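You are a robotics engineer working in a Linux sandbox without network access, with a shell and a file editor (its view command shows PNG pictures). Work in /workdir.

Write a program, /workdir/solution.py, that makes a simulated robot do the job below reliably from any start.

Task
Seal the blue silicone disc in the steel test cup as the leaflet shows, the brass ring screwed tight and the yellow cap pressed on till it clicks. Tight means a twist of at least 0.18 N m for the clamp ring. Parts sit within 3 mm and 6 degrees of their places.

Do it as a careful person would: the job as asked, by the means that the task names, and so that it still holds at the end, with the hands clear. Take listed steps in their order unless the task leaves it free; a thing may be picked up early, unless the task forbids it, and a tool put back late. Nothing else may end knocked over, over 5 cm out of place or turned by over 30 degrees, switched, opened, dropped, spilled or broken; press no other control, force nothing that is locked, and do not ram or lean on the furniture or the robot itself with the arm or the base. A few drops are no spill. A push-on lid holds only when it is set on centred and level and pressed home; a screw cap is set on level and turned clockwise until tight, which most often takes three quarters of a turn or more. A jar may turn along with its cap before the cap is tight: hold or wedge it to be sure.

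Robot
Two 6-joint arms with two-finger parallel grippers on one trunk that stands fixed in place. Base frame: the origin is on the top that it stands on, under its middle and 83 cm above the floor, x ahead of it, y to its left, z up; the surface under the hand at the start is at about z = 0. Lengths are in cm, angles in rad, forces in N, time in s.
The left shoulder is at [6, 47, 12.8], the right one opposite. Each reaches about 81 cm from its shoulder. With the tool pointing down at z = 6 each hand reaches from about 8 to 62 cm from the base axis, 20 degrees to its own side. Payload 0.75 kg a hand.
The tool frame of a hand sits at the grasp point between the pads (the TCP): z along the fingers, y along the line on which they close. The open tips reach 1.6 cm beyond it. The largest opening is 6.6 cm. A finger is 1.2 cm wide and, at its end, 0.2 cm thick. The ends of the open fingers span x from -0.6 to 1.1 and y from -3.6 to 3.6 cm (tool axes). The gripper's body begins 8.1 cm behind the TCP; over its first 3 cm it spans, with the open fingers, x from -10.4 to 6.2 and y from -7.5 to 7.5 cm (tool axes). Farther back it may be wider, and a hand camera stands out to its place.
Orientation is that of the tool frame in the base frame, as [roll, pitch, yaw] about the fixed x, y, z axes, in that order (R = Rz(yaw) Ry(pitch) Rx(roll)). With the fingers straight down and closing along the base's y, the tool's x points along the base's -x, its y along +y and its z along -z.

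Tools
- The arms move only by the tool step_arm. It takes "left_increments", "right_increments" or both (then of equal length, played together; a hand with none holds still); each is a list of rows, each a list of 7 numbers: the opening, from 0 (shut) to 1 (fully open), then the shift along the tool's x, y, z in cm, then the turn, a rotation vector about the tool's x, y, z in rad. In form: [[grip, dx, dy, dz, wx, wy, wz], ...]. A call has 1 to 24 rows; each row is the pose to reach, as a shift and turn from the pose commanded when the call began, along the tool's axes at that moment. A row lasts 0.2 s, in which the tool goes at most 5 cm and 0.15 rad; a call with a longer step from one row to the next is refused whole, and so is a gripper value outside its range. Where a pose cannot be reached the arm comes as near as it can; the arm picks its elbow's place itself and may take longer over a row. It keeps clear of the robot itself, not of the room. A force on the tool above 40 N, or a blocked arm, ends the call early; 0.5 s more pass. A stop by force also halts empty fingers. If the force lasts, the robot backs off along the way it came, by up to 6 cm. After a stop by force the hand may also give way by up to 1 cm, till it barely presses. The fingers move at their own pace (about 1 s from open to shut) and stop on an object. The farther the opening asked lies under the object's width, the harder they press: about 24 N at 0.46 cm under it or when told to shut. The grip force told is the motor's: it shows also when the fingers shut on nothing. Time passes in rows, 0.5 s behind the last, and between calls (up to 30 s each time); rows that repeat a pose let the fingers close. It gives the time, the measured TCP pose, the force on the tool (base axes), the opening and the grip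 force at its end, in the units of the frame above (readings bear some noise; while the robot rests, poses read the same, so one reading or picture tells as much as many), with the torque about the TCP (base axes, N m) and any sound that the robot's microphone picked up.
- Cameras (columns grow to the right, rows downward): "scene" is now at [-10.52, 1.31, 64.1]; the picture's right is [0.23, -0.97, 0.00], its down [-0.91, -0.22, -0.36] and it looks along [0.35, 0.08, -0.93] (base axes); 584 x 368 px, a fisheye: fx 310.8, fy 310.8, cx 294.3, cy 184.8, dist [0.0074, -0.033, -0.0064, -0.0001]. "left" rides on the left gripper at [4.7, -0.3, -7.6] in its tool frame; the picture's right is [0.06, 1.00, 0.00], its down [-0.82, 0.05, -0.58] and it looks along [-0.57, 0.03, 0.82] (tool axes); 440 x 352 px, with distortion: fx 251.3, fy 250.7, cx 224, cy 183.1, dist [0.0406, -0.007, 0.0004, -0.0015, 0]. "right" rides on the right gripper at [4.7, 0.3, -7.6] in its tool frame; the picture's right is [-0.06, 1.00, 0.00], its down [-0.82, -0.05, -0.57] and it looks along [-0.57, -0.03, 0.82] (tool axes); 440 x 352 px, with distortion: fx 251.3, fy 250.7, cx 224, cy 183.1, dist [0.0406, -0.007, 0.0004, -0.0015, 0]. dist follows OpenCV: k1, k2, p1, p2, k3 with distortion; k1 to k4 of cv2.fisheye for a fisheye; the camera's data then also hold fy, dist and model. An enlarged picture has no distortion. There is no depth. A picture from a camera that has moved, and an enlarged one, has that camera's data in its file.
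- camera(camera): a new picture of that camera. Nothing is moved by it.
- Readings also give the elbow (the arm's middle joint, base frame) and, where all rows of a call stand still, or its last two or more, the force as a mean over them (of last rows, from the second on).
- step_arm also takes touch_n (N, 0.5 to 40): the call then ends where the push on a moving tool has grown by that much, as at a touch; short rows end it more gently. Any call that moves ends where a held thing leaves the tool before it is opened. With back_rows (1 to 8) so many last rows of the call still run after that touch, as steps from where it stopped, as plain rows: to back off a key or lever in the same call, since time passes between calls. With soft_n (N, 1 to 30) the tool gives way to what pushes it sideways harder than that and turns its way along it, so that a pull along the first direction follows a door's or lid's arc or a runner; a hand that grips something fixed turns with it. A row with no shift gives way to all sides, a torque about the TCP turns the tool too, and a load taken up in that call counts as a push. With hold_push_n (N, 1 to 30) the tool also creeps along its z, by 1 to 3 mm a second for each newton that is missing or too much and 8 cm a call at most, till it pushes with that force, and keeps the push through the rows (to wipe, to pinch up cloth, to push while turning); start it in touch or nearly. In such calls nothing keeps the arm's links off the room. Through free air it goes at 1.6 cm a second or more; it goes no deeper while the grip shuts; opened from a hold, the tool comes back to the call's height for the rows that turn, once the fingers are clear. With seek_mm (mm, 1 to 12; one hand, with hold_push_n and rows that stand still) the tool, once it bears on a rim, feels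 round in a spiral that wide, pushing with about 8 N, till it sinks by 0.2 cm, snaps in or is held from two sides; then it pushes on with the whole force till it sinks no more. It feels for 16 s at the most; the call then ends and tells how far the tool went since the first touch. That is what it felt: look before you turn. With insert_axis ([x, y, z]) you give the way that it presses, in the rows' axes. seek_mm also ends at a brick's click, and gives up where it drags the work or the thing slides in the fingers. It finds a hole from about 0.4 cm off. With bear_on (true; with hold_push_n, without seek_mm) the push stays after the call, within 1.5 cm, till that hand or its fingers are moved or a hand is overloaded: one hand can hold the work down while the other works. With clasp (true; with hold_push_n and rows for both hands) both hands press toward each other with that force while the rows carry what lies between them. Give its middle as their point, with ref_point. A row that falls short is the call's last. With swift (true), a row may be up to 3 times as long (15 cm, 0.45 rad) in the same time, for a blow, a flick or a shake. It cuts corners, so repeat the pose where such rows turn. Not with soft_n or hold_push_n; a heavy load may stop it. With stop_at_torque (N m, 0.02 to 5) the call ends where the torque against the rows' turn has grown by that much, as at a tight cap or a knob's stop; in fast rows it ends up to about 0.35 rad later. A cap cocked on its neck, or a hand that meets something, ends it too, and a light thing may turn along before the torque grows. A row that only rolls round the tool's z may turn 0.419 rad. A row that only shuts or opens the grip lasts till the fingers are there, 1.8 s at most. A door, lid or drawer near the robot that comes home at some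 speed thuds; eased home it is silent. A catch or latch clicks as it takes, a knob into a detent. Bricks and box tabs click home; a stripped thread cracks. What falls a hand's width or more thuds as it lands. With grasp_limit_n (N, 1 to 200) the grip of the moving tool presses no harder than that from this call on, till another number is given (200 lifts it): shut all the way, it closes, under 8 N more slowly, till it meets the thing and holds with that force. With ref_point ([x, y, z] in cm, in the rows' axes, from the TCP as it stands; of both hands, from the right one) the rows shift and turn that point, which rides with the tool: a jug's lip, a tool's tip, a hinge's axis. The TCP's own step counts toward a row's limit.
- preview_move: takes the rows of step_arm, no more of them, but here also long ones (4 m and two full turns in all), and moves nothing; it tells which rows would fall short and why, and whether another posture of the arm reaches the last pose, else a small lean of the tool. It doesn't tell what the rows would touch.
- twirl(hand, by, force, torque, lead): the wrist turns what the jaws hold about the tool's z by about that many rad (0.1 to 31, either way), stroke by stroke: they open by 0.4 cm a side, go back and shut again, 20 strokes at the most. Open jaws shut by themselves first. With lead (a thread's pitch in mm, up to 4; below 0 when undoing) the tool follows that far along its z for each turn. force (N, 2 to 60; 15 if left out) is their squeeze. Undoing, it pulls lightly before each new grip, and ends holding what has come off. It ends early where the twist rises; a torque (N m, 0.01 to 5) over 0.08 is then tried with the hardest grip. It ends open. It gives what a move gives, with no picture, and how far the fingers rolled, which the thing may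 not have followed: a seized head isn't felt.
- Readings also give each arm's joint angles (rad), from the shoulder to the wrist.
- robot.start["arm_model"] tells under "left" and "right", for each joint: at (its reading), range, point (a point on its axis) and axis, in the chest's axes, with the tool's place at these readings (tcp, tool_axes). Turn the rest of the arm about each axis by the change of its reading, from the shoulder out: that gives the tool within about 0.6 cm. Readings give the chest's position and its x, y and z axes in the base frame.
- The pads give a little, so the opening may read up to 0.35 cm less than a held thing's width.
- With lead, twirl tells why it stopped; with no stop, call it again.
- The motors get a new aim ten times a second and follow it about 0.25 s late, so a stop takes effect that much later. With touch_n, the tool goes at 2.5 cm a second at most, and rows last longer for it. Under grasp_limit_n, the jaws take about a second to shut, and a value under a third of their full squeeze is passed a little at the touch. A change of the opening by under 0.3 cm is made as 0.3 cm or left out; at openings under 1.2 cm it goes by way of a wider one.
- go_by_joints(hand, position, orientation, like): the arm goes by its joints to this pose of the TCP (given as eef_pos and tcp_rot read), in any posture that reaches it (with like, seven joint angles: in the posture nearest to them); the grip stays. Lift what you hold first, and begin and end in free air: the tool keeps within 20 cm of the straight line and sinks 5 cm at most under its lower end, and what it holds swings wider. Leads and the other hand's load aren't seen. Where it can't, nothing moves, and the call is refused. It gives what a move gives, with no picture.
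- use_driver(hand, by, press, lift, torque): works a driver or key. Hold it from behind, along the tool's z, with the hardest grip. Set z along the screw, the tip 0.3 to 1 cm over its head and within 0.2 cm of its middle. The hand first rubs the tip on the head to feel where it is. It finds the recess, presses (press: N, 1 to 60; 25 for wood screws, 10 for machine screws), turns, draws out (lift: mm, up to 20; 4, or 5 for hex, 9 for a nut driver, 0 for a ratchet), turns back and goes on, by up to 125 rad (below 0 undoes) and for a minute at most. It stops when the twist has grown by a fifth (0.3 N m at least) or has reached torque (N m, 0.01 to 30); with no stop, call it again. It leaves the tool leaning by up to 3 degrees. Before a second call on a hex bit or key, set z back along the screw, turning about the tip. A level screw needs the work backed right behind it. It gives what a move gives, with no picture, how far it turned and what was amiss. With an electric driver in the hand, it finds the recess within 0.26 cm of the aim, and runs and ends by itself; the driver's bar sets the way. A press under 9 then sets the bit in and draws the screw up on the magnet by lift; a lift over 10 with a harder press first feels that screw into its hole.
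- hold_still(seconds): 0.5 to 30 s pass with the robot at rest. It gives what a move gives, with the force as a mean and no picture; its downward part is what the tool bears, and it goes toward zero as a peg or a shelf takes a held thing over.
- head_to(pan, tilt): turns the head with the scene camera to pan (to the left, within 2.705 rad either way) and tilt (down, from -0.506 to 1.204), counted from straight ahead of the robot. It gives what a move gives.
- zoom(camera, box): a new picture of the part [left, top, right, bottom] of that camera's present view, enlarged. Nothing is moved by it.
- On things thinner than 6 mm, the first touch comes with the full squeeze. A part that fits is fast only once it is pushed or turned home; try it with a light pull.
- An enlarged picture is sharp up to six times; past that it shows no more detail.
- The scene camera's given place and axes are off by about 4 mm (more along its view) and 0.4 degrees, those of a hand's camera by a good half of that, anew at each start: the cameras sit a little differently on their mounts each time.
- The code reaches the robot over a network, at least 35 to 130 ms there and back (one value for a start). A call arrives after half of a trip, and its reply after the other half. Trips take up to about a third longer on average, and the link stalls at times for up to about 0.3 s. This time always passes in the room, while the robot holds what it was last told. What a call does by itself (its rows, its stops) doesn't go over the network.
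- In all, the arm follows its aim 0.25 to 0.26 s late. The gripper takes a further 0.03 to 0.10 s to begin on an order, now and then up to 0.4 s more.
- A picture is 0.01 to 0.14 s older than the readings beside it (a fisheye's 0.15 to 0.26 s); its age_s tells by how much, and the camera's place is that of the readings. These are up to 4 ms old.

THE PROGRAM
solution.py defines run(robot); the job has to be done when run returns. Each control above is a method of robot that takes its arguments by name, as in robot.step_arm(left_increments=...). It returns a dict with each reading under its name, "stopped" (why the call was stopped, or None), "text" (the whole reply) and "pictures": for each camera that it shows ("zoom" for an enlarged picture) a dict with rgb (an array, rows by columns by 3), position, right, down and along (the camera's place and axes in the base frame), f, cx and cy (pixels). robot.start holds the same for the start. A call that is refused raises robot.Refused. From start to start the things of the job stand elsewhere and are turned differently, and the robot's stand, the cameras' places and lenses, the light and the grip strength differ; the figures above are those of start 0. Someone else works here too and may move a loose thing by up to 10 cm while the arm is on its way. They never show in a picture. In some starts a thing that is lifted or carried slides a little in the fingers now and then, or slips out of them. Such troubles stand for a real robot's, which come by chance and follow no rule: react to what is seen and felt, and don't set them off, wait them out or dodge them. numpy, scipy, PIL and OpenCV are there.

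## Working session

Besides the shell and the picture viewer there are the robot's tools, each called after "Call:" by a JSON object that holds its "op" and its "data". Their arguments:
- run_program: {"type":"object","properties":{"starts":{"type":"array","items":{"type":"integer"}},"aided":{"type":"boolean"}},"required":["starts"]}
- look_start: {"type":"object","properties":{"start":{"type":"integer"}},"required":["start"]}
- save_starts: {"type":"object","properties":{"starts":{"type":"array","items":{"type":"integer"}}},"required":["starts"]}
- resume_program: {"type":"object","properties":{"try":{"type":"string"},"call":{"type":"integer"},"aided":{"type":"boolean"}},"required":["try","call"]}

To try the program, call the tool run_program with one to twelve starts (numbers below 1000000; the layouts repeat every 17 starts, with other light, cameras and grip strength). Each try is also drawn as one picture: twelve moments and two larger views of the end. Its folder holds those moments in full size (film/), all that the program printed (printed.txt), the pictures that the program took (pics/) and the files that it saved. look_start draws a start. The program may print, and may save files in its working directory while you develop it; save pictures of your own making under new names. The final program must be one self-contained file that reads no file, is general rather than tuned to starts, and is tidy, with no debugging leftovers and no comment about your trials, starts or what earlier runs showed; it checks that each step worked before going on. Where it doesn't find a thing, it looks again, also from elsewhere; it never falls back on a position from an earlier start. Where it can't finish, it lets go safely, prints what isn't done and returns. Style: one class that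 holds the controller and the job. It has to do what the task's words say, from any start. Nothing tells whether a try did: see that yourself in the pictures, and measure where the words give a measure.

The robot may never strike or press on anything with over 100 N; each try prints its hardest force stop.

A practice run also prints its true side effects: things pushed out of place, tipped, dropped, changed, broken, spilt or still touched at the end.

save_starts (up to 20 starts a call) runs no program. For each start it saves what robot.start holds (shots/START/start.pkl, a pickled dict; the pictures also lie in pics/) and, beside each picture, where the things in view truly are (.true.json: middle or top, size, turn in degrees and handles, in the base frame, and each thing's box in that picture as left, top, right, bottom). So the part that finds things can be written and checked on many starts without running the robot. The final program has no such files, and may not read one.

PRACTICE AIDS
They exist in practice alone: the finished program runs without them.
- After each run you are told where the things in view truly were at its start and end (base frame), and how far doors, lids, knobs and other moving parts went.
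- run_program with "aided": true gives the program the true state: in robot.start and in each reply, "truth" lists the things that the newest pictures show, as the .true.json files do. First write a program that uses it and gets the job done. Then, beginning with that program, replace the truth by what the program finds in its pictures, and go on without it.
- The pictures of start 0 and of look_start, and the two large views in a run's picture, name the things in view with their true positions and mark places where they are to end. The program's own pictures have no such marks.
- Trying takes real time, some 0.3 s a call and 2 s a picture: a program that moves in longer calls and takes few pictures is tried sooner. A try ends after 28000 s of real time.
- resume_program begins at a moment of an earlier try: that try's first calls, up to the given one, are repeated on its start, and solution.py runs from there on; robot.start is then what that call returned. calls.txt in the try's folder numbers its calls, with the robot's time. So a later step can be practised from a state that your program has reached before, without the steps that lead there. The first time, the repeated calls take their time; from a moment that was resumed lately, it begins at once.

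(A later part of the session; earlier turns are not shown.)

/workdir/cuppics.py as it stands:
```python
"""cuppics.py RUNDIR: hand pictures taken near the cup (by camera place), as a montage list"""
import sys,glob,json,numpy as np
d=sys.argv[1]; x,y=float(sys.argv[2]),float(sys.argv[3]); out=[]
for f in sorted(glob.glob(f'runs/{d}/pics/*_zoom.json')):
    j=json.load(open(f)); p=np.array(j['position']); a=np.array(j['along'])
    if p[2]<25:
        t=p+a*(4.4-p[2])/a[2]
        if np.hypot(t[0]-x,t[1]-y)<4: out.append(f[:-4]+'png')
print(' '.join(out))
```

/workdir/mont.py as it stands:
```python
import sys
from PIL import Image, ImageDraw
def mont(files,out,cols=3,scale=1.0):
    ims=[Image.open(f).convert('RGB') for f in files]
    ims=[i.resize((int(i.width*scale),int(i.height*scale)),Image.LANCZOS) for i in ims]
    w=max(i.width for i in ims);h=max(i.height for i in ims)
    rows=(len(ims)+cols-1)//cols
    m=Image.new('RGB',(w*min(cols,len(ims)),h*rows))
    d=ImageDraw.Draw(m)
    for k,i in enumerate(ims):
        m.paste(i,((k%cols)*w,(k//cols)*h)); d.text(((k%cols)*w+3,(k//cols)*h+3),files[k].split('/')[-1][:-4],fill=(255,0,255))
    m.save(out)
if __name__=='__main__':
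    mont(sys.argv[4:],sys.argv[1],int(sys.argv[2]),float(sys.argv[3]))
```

Call:
{"op": "run_program", "data": {"starts": [141,142,143,144,145,146,147,148,149,150,151,152]}}

```text
start 141: the program ran to its end; ended at 585 s after 412 calls; force stops 0; side effects: none; picture: runs/087_start141/film.png
truly, at the start (base frame, cm): test cup middle [17.4, 2.8, 2.2], turned -23.0 degrees; desiccant capsule middle [28.4, 25.8, 1.8], turned -78.0 degrees; flat gasket middle [21.1, 24.3, 1.7], turned -78.0 degrees; silicone disc middle [22.8, 16.5, 1.7], turned -78.0 degrees; flat gasket middle [30.1, 18.0, 1.7], turned -78.0 degrees; slip ring middle [22.8, -13.9, 2.0], turned -123.0 degrees; clamp ring middle [29.5, -29.3, 1.6], turned 22.0 degrees; dust cap middle [13.7, -24.9, 1.1], turned 28.0 degrees; parts board middle [24.9, 21.0, 0.9], turned -78.0 degrees; table sign middle [54.0, 28.0, 5.5], turned -174.0 degrees; parts board middle [23.2, -18.9, 0.9], turned -123.0 degrees; wiring chart middle [65.0, 42.8, 17.6], turned -180.0 degrees; rubber strip middle [35.0, 60.0, 1.9], turned -180.0 degrees; parts board middle [35.0, 60.5, 0.8], turned -180.0 degrees
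truly, at the end (base frame, cm): test cup middle [17.2, 2.7, 2.2], turned -41.0 degrees; flat gasket middle [17.2, 2.7, 3.4], turned -94.0 degrees; clamp ring middle [17.2, 2.7, 4.6], turned 9.0 degrees; dust cap middle [17.2, 2.7, 5.6], turned -29.0 degrees; sealed button tin middle [23.5, -42.5, 1.7], turned -97.0 degrees; parts board middle [27.0, -42.5, 0.4], turned -90.0 degrees; sealed pad case middle [32.2, -42.5, 1.6], turned -86.0 degrees; parts board middle [24.9, 21.0, 0.9], turned -78.0 degrees; parts board middle [23.2, -18.9, 0.9], turned -123.0 degrees; rubber strip middle [35.0, 60.0, 1.9], turned -180.0 degrees; parts board middle [35.0, 60.5, 0.8], turned -180.0 degrees; table sign middle [54.0, 28.0, 5.5], turned -174.0 degrees
truly, parts that move: sixth island drawer slides from 0 (shut) to 360 (open) mm: 0 at the start, 0 to 0 on the way, 0 at the end

start 142: the program ran to its end; ended at 610 s after 391 calls; force stops 0; side effects: none; picture: runs/087_start142/film.png
truly, at the start (base frame, cm): test cup middle [21.6, -0.3, 2.2], turned 150.0 degrees; desiccant capsule middle [30.0, 21.3, 1.8], turned -77.0 degrees; flat gasket middle [22.7, 19.6, 1.7], turned -77.0 degrees; silicone disc middle [24.5, 11.9, 1.7], turned -77.0 degrees; flat gasket middle [31.8, 13.6, 1.7], turned -77.0 degrees; slip ring middle [16.7, -14.3, 2.0], turned -90.0 degrees; clamp ring middle [33.3, -25.2, 1.2], turned -86.0 degrees; dust cap middle [13.5, -26.2, 1.4], turned -4.0 degrees; parts board middle [26.5, 16.4, 0.9], turned -77.0 degrees; parts board middle [19.7, -18.3, 0.9], turned -90.0 degrees; table sign middle [54.0, 28.0, 5.5], turned -174.0 degrees; sealed pad case middle [32.2, -42.5, 1.6], turned -86.0 degrees; parts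 board middle [27.0, -42.5, 0.4], turned -90.0 degrees; sealed button tin middle [23.5, -42.5, 1.7], turned -97.0 degrees; leaflet middle [73.7, -2.9, 13.3], turned -97.0 degrees
truly, at the end (base frame, cm): test cup middle [22.0, -0.6, 2.2], turned 126.0 degrees; desiccant capsule middle [21.9, -0.4, 2.0], turned -99.0 degrees; flat gasket middle [22.0, -0.6, 3.8], turned -101.0 degrees; silicone disc middle [22.0, -0.6, 3.6], turned -100.0 degrees; flat gasket middle [22.0, -0.5, 3.4], turned -103.0 degrees; clamp ring middle [22.0, -0.6, 4.6], turned -130.0 degrees; dust cap middle [22.0, -0.6, 5.6], turned -3.0 degrees; sealed button tin middle [23.5, -42.5, 1.7], turned -97.0 degrees; parts board middle [27.0, -42.5, 0.4], turned -90.0 degrees; sealed pad case middle [32.2, -42.5, 1.6], turned -86.0 degrees; parts board middle [19.7, -18.3, 0.9], turned -90.0 degrees; parts board middle [26.5, 16.4, 0.9], turned -77.0 degrees; rubber strip middle [35.0, 60.0, 1.9], turned 180.0 degrees; parts board middle [35.0, 60.5, 0.8], turned 180.0 degrees; table sign middle [54.0, 28.0, 5.5], turned -174.0 degrees
truly, parts that move: sixth island drawer slides from 0 (shut) to 360 (open) mm: 0 at the start, 0 to 0 on the way, 0 at the end

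start 143: the program ran to its end; ended at 618 s after 407 calls; force stops 0; side effects: none; picture: runs/087_start143/film.png
truly, at the start (base frame, cm): test cup middle [24.4, -5.4, 2.2], turned -154.0 degrees; desiccant capsule middle [30.5, 18.8, 1.8], turned -114.0 degrees; flat gasket middle [23.6, 22.0, 1.7], turned -114.0 degrees; silicone disc middle [20.3, 14.7, 1.7], turned -114.0 degrees; flat gasket middle [27.1, 11.6, 1.7], turned -114.0 degrees; slip ring middle [19.8, -17.6, 2.0], turned -90.0 degrees; clamp ring middle [36.7, -20.9, 1.2], turned -99.0 degrees; dust cap middle [11.3, -30.6, 0.6], turned -172.0 degrees; parts board middle [22.8, -21.6, 0.9], turned -90.0 degrees; parts board middle [24.7, 17.1, 0.9], turned -114.0 degrees; sealed pad case middle [32.2, -42.5, 1.6], turned -86.0 degrees; table sign middle [54.0, 28.0, 5.5], turned -174.0 degrees; sealed button tin middle [23.5, -42.5, 1.7], turned -97.0 degrees; parts board middle [27.0, -42.5, 0.4], turned -90.0 degrees; leaflet middle [65.0, -11.3, 13.3], turned -106.0 degrees
truly, at the end (base frame, cm): test cup middle [18.9, 0.1, 2.2], turned 168.0 degrees; desiccant capsule middle [18.9, -0.1, 2.0], turned -143.0 degrees; flat gasket middle [18.9, 0.0, 3.4], turned -152.0 degrees; clamp ring middle [18.9, 0.1, 4.6], turned -142.0 degrees; dust cap middle [18.9, 0.1, 5.6], turned 156.0 degrees; sealed button tin middle [23.5, -42.5, 1.7], turned -97.0 degrees; parts board middle [27.0, -42.5, 0.4], turned -90.0 degrees; sealed pad case middle [32.2, -42.5, 1.6], turned -86.0 degrees; parts board middle [22.8, -21.6, 0.9], turned -90.0 degrees; parts board middle [24.7, 17.1, 0.9], turned -114.0 degrees; rubber strip middle [35.0, 60.0, 1.9], turned 180.0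 degrees; parts board middle [35.0, 60.5, 0.8], turned 180.0 degrees; table sign middle [54.0, 28.0, 5.5], turned -174.0 degrees
truly, parts that move: sixth island drawer slides from 0 (shut) to 360 (open) mm: 0 at the start, 0 to 0 on the way, 0 at the end; seventh island drawer slides from 0 (shut) to 360 (open) mm: 0 at the start, 0 to 0 on the way, 0 at the end

start 144: the program ran to its end; ended at 923 s after 567 calls; force stops 0; side effects: none; picture: runs/087_start144/film.png
truly, at the start (base frame, cm): test cup middle [21.3, 4.2, 2.2], turned -59.0 degrees; desiccant capsule middle [28.5, 26.5, 1.8], turned -82.0 degrees; flat gasket middle [21.1, 25.4, 1.7], turned -82.0 degrees; silicone disc middle [22.2, 17.5, 1.7], turned -82.0 degrees; flat gasket middle [29.7, 18.6, 1.7], turned -82.0 degrees; slip ring middle [18.6, -16.2, 2.0], turned -113.0 degrees; clamp ring middle [40.5, -21.3, 1.2], turned 25.0 degrees; dust cap middle [25.9, -7.1, 0.6], turned 59.0 degrees; parts board middle [24.6, 21.9, 0.9], turned -82.0 degrees; table sign middle [54.0, 28.0, 5.5], turned -174.0 degrees; parts board middle [19.9, -21.1, 0.9], turned -113.0 degrees; leaflet middle [72.1, -3.0, 13.3], turned -97.0 degrees; wiring chart middle [65.0, 42.7, 17.6], turned 180.0 degrees; sealed pad case middle [32.2, -42.5, 1.6], turned -86.0 degrees; rubber strip middle [35.0, 60.0, 1.9], turned 180.0 degrees; parts board middle [27.0, -42.5, 0.4], turned -90.0 degrees
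truly, at the end (base frame, cm): test cup middle [21.3, 4.2, 2.2], turned -59.0 degrees; desiccant capsule middle [21.2, 4.1, 2.0], turned -80.0 degrees; silicone disc middle [21.1, 4.1, 4.5], turned -81.0 degrees; flat gasket middle [20.9, 3.9, 4.2], turned -79.0 degrees; slip ring middle [18.6, -16.2, 2.0], turned -113.0 degrees; clamp ring middle [40.5, -21.3, 1.2], turned 25.0 degrees; dust cap middle [25.9, -7.1, 0.6], turned 59.0 degrees; sealed button tin middle [23.5, -42.5, 1.7], turned -97.0 degrees; parts board middle [27.0, -42.5, 0.4], turned -90.0 degrees; sealed pad case middle [32.2, -42.5, 1.6], turned -86.0 degrees; parts board middle [24.6, 21.9, 0.9], turned -82.0 degrees; parts board middle [19.9, -21.1, 0.9], turned -113.0 degrees; rubber strip middle [35.0, 60.0, 1.9], turned 180.0 degrees; parts board middle [35.0, 60.5, 0.8], turned 180.0 degrees; table sign middle [54.0, 28.0, 5.5], turned -174.0 degrees
truly, parts that move: sixth island drawer slides from 0 (shut) to 360 (open) mm: 0 at the start, 0 to 0 on the way, 0 at the end
Not fitted: gasket, slip ring, clamp ring, cap (the gasket is nowhere to be seen).

start 145: the program ran to its end; ended at 608 s after 372 calls; force stops 0; side effects: none; picture: runs/087_start145/film.png
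truly, at the start (base frame, cm): test cup middle [17.8, 4.2, 2.2], turned -4.0 degrees; desiccant capsule middle [28.6, 27.6, 1.8], turned -74.0 degrees; flat gasket middle [21.4, 25.5, 1.7], turned -74.0 degrees; silicone disc middle [23.6, 17.8, 1.7], turned -74.0 degrees; flat gasket middle [30.8, 19.9, 1.7], turned -74.0 degrees; slip ring middle [22.6, -14.4, 2.0], turned -90.0 degrees; clamp ring middle [31.3, -31.3, 1.2], turned 92.0 degrees; dust cap middle [16.4, -26.5, 1.1], turned 0.0 degrees; parts board middle [25.4, 22.5, 0.9], turned -74.0 degrees; parts board middle [25.6, -18.4, 0.9], turned -90.0 degrees; table sign middle [54.0, 28.0, 5.5], turned -174.0 degrees; wiring chart middle [65.0, 42.7, 17.6], turned 180.0 degrees; leaflet middle [71.9, -6.6, 13.3], turned -80.0 degrees; sealed pad case middle [32.2, -42.5, 1.6], turned -86.0 degrees; rubber strip middle [35.0, 60.0, 1.9], turned 180.0 degrees; parts board middle [27.0, -42.5, 0.4], turned -90.0 degrees
truly, at the end (base frame, cm): test cup middle [17.7, 3.9, 2.2], turned -56.0 degrees; desiccant capsule middle [17.8, 4.1, 2.0], turned -122.0 degrees; flat gasket middle [17.8, 3.9, 3.4], turned -131.0 degrees; clamp ring middle [17.7, 3.9, 4.6], turned 35.0 degrees; dust cap middle [17.7, 3.9, 5.6], turned -21.0 degrees; sealed button tin middle [23.5, -42.5, 1.7], turned -97.0 degrees; parts board middle [27.0, -42.5, 0.4], turned -90.0 degrees; sealed pad case middle [32.2, -42.5, 1.6], turned -86.0 degrees; parts board middle [25.3, 22.6, 0.9], turned -74.0 degrees; parts board middle [25.6, -18.4, 0.9], turned -90.0 degrees; rubber strip middle [35.0, 60.0, 1.9], turned 180.0 degrees; parts board middle [35.0, 60.5, 0.8], turned 180.0 degrees; table sign middle [54.0, 28.0, 5.5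], turned -174.0 degrees
truly, parts that move: sixth island drawer slides from 0 (shut) to 360 (open) mm: 0 at the start, 0 to 0 on the way, 0 at the end

start 146: the program ran to its end; ended at 695 s after 490 calls; force stops 0; side effects: none; picture: runs/087_start146/film.png
truly, at the start (base frame, cm): test cup middle [19.1, -6.9, 2.2], turned 177.0 degrees; desiccant capsule middle [30.9, 22.3, 1.8], turned -103.0 degrees; flat gasket middle [23.6, 24.0, 1.7], turned -103.0 degrees; silicone disc middle [21.8, 16.2, 1.7], turned -103.0 degrees; flat gasket middle [29.1, 14.5, 1.7], turned -103.0 degrees; slip ring middle [22.0, -16.6, 2.0], turned -100.0 degrees; clamp ring middle [34.5, -23.4, 1.6], turned 24.0 degrees; dust cap middle [17.6, 3.1, 0.6], turned -174.0 degrees; parts board middle [25.6, 19.4, 0.9], turned -103.0 degrees; parts board middle [24.3, -21.1, 0.9], turned -100.0 degrees; table sign middle [54.0, 28.0, 5.5], turned -174.0 degrees; sealed pad case middle [32.2, -42.5, 1.6], turned -86.0 degrees; sealed button tin middle [23.5, -42.5, 1.7], turned -97.0 degrees; parts board middle [27.0, -42.5, 0.4], turned -90.0 degrees; leaflet middle [73.6, -2.6, 13.3], turned -79.0 degrees; wiring chart middle [65.0, 42.7, 17.6], turned 180.0 degrees
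truly, at the end (base frame, cm): test cup middle [26.8, 2.1, 2.2], turned -8.0 degrees; desiccant capsule middle [26.9, 2.1, 2.0], turned 79.0 degrees; flat gasket middle [26.9, 2.1, 3.4], turned 73.0 degrees; clamp ring middle [26.8, 2.1, 4.6], turned -153.0 degrees; dust cap middle [26.8, 2.1, 5.6], turned -168.0 degrees; sealed button tin middle [23.5, -42.5, 1.7], turned -97.0 degrees; parts board middle [27.0, -42.5, 0.4], turned -90.0 degrees; sealed pad case middle [32.2, -42.5, 1.6], turned -86.0 degrees; parts board middle [24.3, -21.1, 0.9], turned -100.0 degrees; parts board middle [25.7, 19.4, 0.9], turned -104.0 degrees; rubber strip middle [35.0, 60.0, 1.9], turned 180.0 degrees; parts board middle [35.0, 60.5, 0.8], turned 180.0 degrees; table sign middle [54.0, 28.0, 5.5], turned -174.0 degrees
truly, parts that move: sixth island drawer slides from 0 (shut) to 360 (open) mm: 0 at the start, 0 to 0 on the way, 0 at the end

start 147: the program ran to its end; ended at 805 s after 583 calls; force stops 0; side effects: none; picture: runs/087_start147/film.png
truly, at the start (base frame, cm): test cup middle [9.7, 1.7, 2.2], turned 92.0 degrees; desiccant capsule middle [30.8, 11.6, 1.8], turned -109.0 degrees; flat gasket middle [23.7, 14.0, 1.7], turned -109.0 degrees; silicone disc middle [21.1, 6.5, 1.7], turned -109.0 degrees; flat gasket middle [28.2, 4.0, 1.7], turned -109.0 degrees; slip ring middle [21.9, -15.9, 2.0], turned -81.0 degrees; clamp ring middle [36.4, -24.4, 1.6], turned -46.0 degrees; dust cap middle [24.8, -27.2, 1.4], turned -176.0 degrees; parts board middle [25.2, 9.3, 0.9], turned -109.0 degrees; parts board middle [25.4, -19.4, 0.9], turned -81.0 degrees; table sign middle [54.0, 28.0, 5.5], turned -174.0 degrees; sealed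 pad case middle [32.2, -42.5, 1.6], turned -86.0 degrees; sealed button tin middle [23.5, -42.5, 1.7], turned -97.0 degrees; parts board middle [27.0, -42.5, 0.4], turned -90.0 degrees; leaflet middle [69.3, -10.8, 13.3], turned -107.0 degrees
truly, at the end (base frame, cm): test cup middle [18.0, -4.6, 2.2], turned 113.0 degrees; desiccant capsule middle [18.0, -4.5, 2.0], turned -114.0 degrees; flat gasket middle [17.9, -4.6, 3.4], turned -127.0 degrees; clamp ring middle [18.0, -4.6, 4.6], turned -70.0 degrees; dust cap middle [18.0, -4.6, 5.6], turned -177.0 degrees; sealed button tin middle [23.5, -42.5, 1.7], turned -97.0 degrees; parts board middle [27.0, -42.5, 0.4], turned -90.0 degrees; sealed pad case middle [32.2, -42.5, 1.6], turned -86.0 degrees; parts board middle [25.4, -19.4, 0.9], turned -81.0 degrees; parts board middle [25.2, 9.4, 0.9], turned -109.0 degrees; rubber strip middle [35.0, 60.0, 1.9], turned 180.0 degrees; parts board middle [35.0, 60.5, 0.8], turned 180.0 degrees; table sign middle [54.0, 28.0, 5.5], turned -174.0 degrees
truly, parts that move: sixth island drawer slides from 0 (shut) to 360 (open) mm: 0 at the start, 0 to 0 on the way, 0 at the end

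start 148: the program ran to its end; ended at 610 s after 420 calls; force stops 0; side effects: none; picture: runs/087_start148/film.png
truly, at the start (base frame, cm): test cup middle [26.6, -2.7, 2.2], turned -9.0 degrees; desiccant capsule middle [30.9, 19.7, 1.8], turned -89.0 degrees; flat gasket middle [23.4, 19.7, 1.7], turned -89.0 degrees; silicone disc middle [23.4, 11.7, 1.7], turned -89.0 degrees; flat gasket middle [30.9, 11.7, 1.7], turned -89.0 degrees; slip ring middle [18.1, -16.6, 2.0], turned -106.0 degrees; clamp ring middle [27.9, -27.3, 1.8], turned -119.0 degrees; dust cap middle [18.7, -3.8, 0.6], turned -39.0 degrees; parts board middle [26.4, 15.7, 0.9], turned -89.0 degrees; parts board middle [19.9, -21.3, 0.9], turned -106.0 degrees; table sign middle [54.0, 28.0, 5.5], turned -174.0 degrees; sealed pad case middle [32.2, -42.5, 1.6], turned -86.0 degrees; sealed button tin middle [23.5, -42.5, 1.7], turned -97.0 degrees; parts board middle [27.0, -42.5, 0.4], turned -90.0 degrees; leaflet middle [70.4, -1.5, 13.3], turned -92.0 degrees; wiring chart middle [65.0, 42.7, 17.6], turned 180.0 degrees
truly, at the end (base frame, cm): test cup middle [26.2, -2.5, 2.2], turned 170.0 degrees; desiccant capsule middle [26.1, -2.4, 2.0], turned 86.0 degrees; flat gasket middle [26.2, -2.4, 3.4], turned 147.0 degrees; clamp ring middle [26.2, -2.5, 4.6], turned 76.0 degrees; dust cap middle [26.2, -2.5, 5.6], turned -38.0 degrees; sealed button tin middle [23.5, -42.5, 1.7], turned -97.0 degrees; parts board middle [27.0, -42.5, 0.4], turned -90.0 degrees; sealed pad case middle [32.2, -42.5, 1.6], turned -86.0 degrees; parts board middle [19.9, -21.3, 0.9], turned -106.0 degrees; parts board middle [26.4, 15.7, 0.9], turned -89.0 degrees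; rubber strip middle [35.0, 60.0, 1.9], turned 180.0 degrees; parts board middle [35.0, 60.5, 0.8], turned 180.0 degrees; table sign middle [54.0, 28.0, 5.5], turned -174.0 degrees
truly, parts that move: sixth island drawer slides from 0 (shut) to 360 (open) mm: 0 at the start, 0 to 0 on the way, 0 at the end

start 149: the program ran to its end; ended at 561 s after 369 calls; force stops 0; side effects: none; picture: runs/087_start149/film.png
truly, at the start (base frame, cm): test cup middle [20.8, 0.0, 2.2], turned 59.0 degrees; desiccant capsule middle [31.0, 20.4, 1.8], turned -94.0 degrees; flat gasket middle [23.5, 21.0, 1.7], turned -94.0 degrees; silicone disc middle [23.0, 13.0, 1.7], turned -94.0 degrees; flat gasket middle [30.4, 12.4, 1.7], turned -94.0 degrees; slip ring middle [23.5, -14.0, 2.0], turned -95.0 degrees; clamp ring middle [28.9, -32.0, 1.2], turned -61.0 degrees; dust cap middle [9.1, -29.7, 0.6], turned -138.0 degrees; parts board middle [26.2, 16.7, 0.9], turned -94.0 degrees; parts board middle [26.1, -18.3, 0.9], turned -95.0 degrees; table sign middle [54.0, 28.0, 5.5], turned -174.0 degrees; sealed pad case middle [32.2, -42.5, 1.6], turned -86.0 degrees; sealed button tin middle [23.5, -42.5, 1.7], turned -97.0 degrees; parts board middle [27.0, -42.5, 0.4], turned -90.0 degrees; leaflet middle [70.4, -8.0, 13.3], turned -103.0 degrees; wiring chart middle [65.0, 42.7, 17.6], turned 180.0 degrees
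truly, at the end (base frame, cm): test cup middle [19.7, 0.5, 2.2], turned -126.0 degrees; desiccant capsule middle [19.7, 0.5, 2.0], turned 79.0 degrees; flat gasket middle [19.7, 0.5, 3.4], turned 79.0 degrees; clamp ring middle [19.7, 0.5, 4.6], turned 106.0 degrees; dust cap middle [19.7, 0.5, 5.6], turned -168.0 degrees; sealed button tin middle [23.5, -42.5, 1.7], turned -97.0 degrees; parts board middle [27.0, -42.5, 0.4], turned -90.0 degrees; sealed pad case middle [32.2, -42.5, 1.6], turned -86.0 degrees; parts board middle [26.1, -18.3, 0.9], turned -95.0 degrees; parts board middle [26.2, 16.7, 0.9], turned -94.0 degrees; rubber strip middle [35.0, 60.0, 1.9], turned 180.0 degrees; parts board middle [35.0, 60.5, 0.8], turned 180.0 degrees; table sign middle [54.0, 28.0, 5.5], turned -174.0 degrees
truly, parts that move: sixth island drawer slides from 0 (shut) to 360 (open) mm: 0 at the start, 0 to 0 on the way, 0 at the end

start 150: the program ran to its end; ended at 715 s after 509 calls; force stops 0; side effects: none; picture: runs/087_start150/film.png
truly, at the start (base frame, cm): test cup middle [9.0, 6.2, 2.2], turned 96.0 degrees; desiccant capsule middle [27.3, 28.1, 1.8], turned -76.0 degrees; flat gasket middle [20.0, 26.2, 1.7], turned -76.0 degrees; silicone disc middle [22.0, 18.5, 1.7], turned -76.0 degrees; flat gasket middle [29.2, 20.3, 1.7], turned -76.0 degrees; slip ring middle [18.8, -15.4, 2.0], turned -79.0 degrees; clamp ring middle [32.4, -19.9, 1.8], turned 57.0 degrees; dust cap middle [21.8, -4.4, 0.6], turned -175.0 degrees; parts board middle [22.5, -18.7, 0.9], turned -79.0 degrees; parts board middle [23.9, 23.1, 0.9], turned -76.0 degrees; table sign middle [54.0, 28.0, 5.5], turned -174.0 degrees; leaflet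 middle [72.8, -9.5, 13.3], turned -102.0 degrees; sealed pad case middle [32.2, -42.5, 1.6], turned -86.0 degrees
truly, at the end (base frame, cm): test cup middle [18.1, 4.2, 2.2], turned 77.0 degrees; desiccant capsule middle [18.0, 4.2, 2.0], turned -108.0 degrees; flat gasket middle [18.1, 4.3, 3.4], turned -107.0 degrees; silicone disc middle [18.1, 4.2, 3.6], turned -107.0 degrees; flat gasket middle [18.1, 4.2, 3.8], turned -111.0 degrees; clamp ring middle [18.1, 4.2, 4.6], turned 21.0 degrees; dust cap middle [18.1, 4.2, 5.6], turned -167.0 degrees; sealed button tin middle [23.5, -42.5, 1.7], turned -97.0 degrees; parts board middle [27.0, -42.5, 0.4], turned -90.0 degrees; sealed pad case middle [32.2, -42.5, 1.6], turned -86.0 degrees; parts board middle [23.8, 23.1, 0.9], turned -76.0 degrees; parts board middle [22.5, -18.7, 0.9], turned -79.0 degrees; rubber strip middle [35.0, 60.0, 1.9], turned 180.0 degrees; parts board middle [35.0, 60.5, 0.8], turned 180.0 degrees; table sign middle [54.0, 28.0, 5.5], turned -174.0 degrees
truly, parts that move: sixth island drawer slides from 0 (shut) to 360 (open) mm: 0 at the start, 0 to 0 on the way, 0 at the end

start 151: the program ran to its end; ended at 860 s after 611 calls; force stops 0; side effects: none; picture: runs/087_start151/film.png
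truly, at the start (base frame, cm): test cup middle [14.2, 6.0, 2.2], turned -95.0 degrees; desiccant capsule middle [29.1, 24.7, 1.8], turned -95.0 degrees; flat gasket middle [21.6, 25.3, 1.7], turned -95.0 degrees; silicone disc middle [20.9, 17.4, 1.7], turned -95.0 degrees; flat gasket middle [28.3, 16.7, 1.7], turned -95.0 degrees; slip ring middle [19.4, -14.6, 2.0], turned -84.0 degrees; clamp ring middle [39.8, -26.2, 1.2], turned 115.0 degrees; dust cap middle [8.4, -22.5, 0.6], turned 176.0 degrees; parts board middle [24.2, 21.1, 0.9], turned -95.0 degrees; table sign middle [54.0, 28.0, 5.5], turned -174.0 degrees; parts board middle [22.8, -18.3, 0.9], turned -84.0 degrees; leaflet middle [68.3, -11.6, 13.3], turned -94.0 degrees; wiring chart middle [65.0, 42.7, 17.6], turned 180.0 degrees; sealed pad case middle [32.2, -42.5, 1.6], turned -86.0 degrees; rubber strip middle [35.0, 60.0, 1.9], turned 180.0 degrees; parts board middle [27.0, -42.5, 0.4], turned -90.0 degrees
truly, at the end (base frame, cm): test cup middle [17.5, -0.1, 2.2], turned -114.0 degrees; desiccant capsule middle [17.4, -0.2, 2.0], turned -116.0 degrees; flat gasket middle [17.5, -0.1, 3.4], turned -123.0 degrees; clamp ring middle [17.5, -0.1, 4.6], turned 93.0 degrees; dust cap middle [17.5, -0.1, 5.6], turned 175.0 degrees; sealed button tin middle [23.5, -42.5, 1.7], turned -97.0 degrees; parts board middle [27.0, -42.5, 0.4], turned -90.0 degrees; sealed pad case middle [32.2, -42.5, 1.6], turned -86.0 degrees; parts board middle [24.2, 21.2, 0.9], turned -95.0 degrees; parts board middle [22.9, -18.3, 0.9], turned -84.0 degrees; rubber strip middle [35.0, 60.0, 1.9], turned 180.0 degrees; parts board middle [35.0, 60.5, 0.8], turned 180.0 degrees; table sign middle [54.0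, 28.0, 5.5], turned -174.0 degrees
truly, parts that move: sixth island drawer slides from 0 (shut) to 360 (open) mm: 0 at the start, 0 to 0 on the way, 0 at the end; seventh island drawer slides from 0 (shut) to 360 (open) mm: 0 at the start, 0 to 0 on the way, 0 at the end

start 152: the program ran to its end; ended at 849 s after 593 calls; force stops 0; side effects: none; picture: runs/087_start152/film.png
truly, at the start (base frame, cm): test cup middle [25.5, -4.1, 2.2], turned -111.0 degrees; desiccant capsule middle [29.1, 22.8, 1.8], turned -104.0 degrees; flat gasket middle [21.8, 24.6, 1.7], turned -104.0 degrees; silicone disc middle [19.8, 16.9, 1.7], turned -104.0 degrees; flat gasket middle [27.1, 15.0, 1.7], turned -104.0 degrees; slip ring middle [23.9, -15.6, 2.0], turned -101.0 degrees; clamp ring middle [40.7, -24.4, 1.2], turned -131.0 degrees; dust cap middle [15.0, 0.8, 0.6], turned -89.0 degrees; parts board middle [23.7, 20.0, 0.9], turned -104.0 degrees; table sign middle [54.0, 28.0, 5.5], turned -174.0 degrees; parts board middle [26.1, -20.1, 0.9], turned -101.0 degrees; wiring chart middle [65.0, 42.7, 17.6], turned 180.0 degrees; leaflet middle [68.5, -3.6, 13.3], turned -98.0 degrees; sealed button tin middle [23.5, -42.5, 1.7], turned -97.0 degrees; sealed pad case middle [32.2, -42.5, 1.6], turned -86.0 degrees; parts board middle [27.0, -42.5, 0.4], turned -90.0 degrees
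truly, at the end (base frame, cm): test cup middle [24.3, -3.4, 2.2], turned 122.0 degrees; clamp ring middle [24.3, -3.4, 4.6], turned 96.0 degrees; dust cap middle [24.3, -3.4, 5.6], turned -86.0 degrees; sealed button tin middle [23.5, -42.5, 1.7], turned -97.0 degrees; parts board middle [27.0, -42.5, 0.4], turned -90.0 degrees; sealed pad case middle [32.2, -42.5, 1.6], turned -86.0 degrees; parts board middle [23.8, 20.0, 0.9], turned -105.0 degrees; parts board middle [26.1, -20.1, 0.9], turned -101.0 degrees; rubber strip middle [35.0, 60.0, 1.9], turned 180.0 degrees; parts board middle [35.0, 60.5, 0.8], turned 180.0 degrees; table sign middle [54.0, 28.0, 5.5], turned -174.0 degrees
truly, parts that move: sixth island drawer slides from 0 (shut) to 360 (open) mm: 0 at the start, 0 to 0 on the way, 0 at the end
```

```bash
cd /workdir; F=$(python3 cuppics.py 087_start144 21.3 4.2); echo $F | wc -w; python3 mont.py /tmp/a.png 7 0.36 $(echo $F | tr ' ' '\n' | sed -n 4,31p)
```

```text
20
```

View /tmp/a.png

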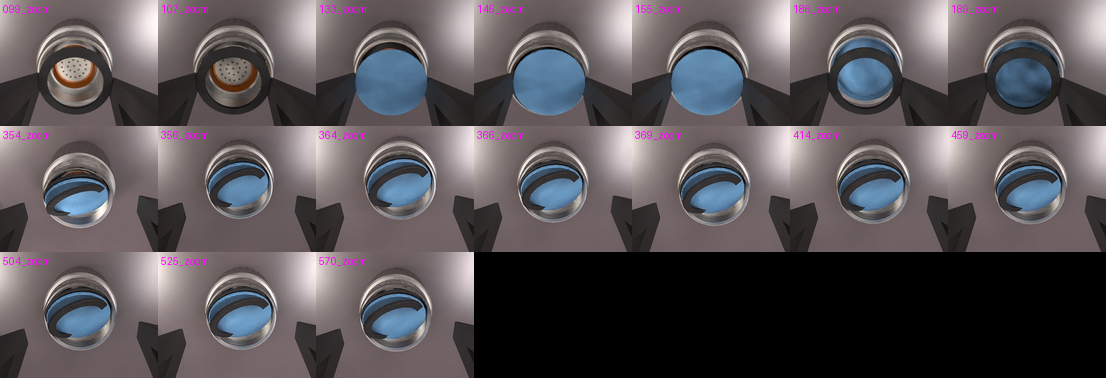

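```bash
cd /workdir; cmp solution.py final_v7.py && echo same; wc -l solution.py; ls runs | tail -15; d=$(ls -d runs/087* | head -1); ls $d | head -20
```

```text
same
1242 solution.py
085_start133
085_start136
086_start136
087_start141
087_start142
087_start143
087_start144
087_start145
087_start146
087_start147
087_start148
087_start149
087_start150
087_start151
087_start152
calls.txt
film
film.png
pics
printed.txt
solution.py
```

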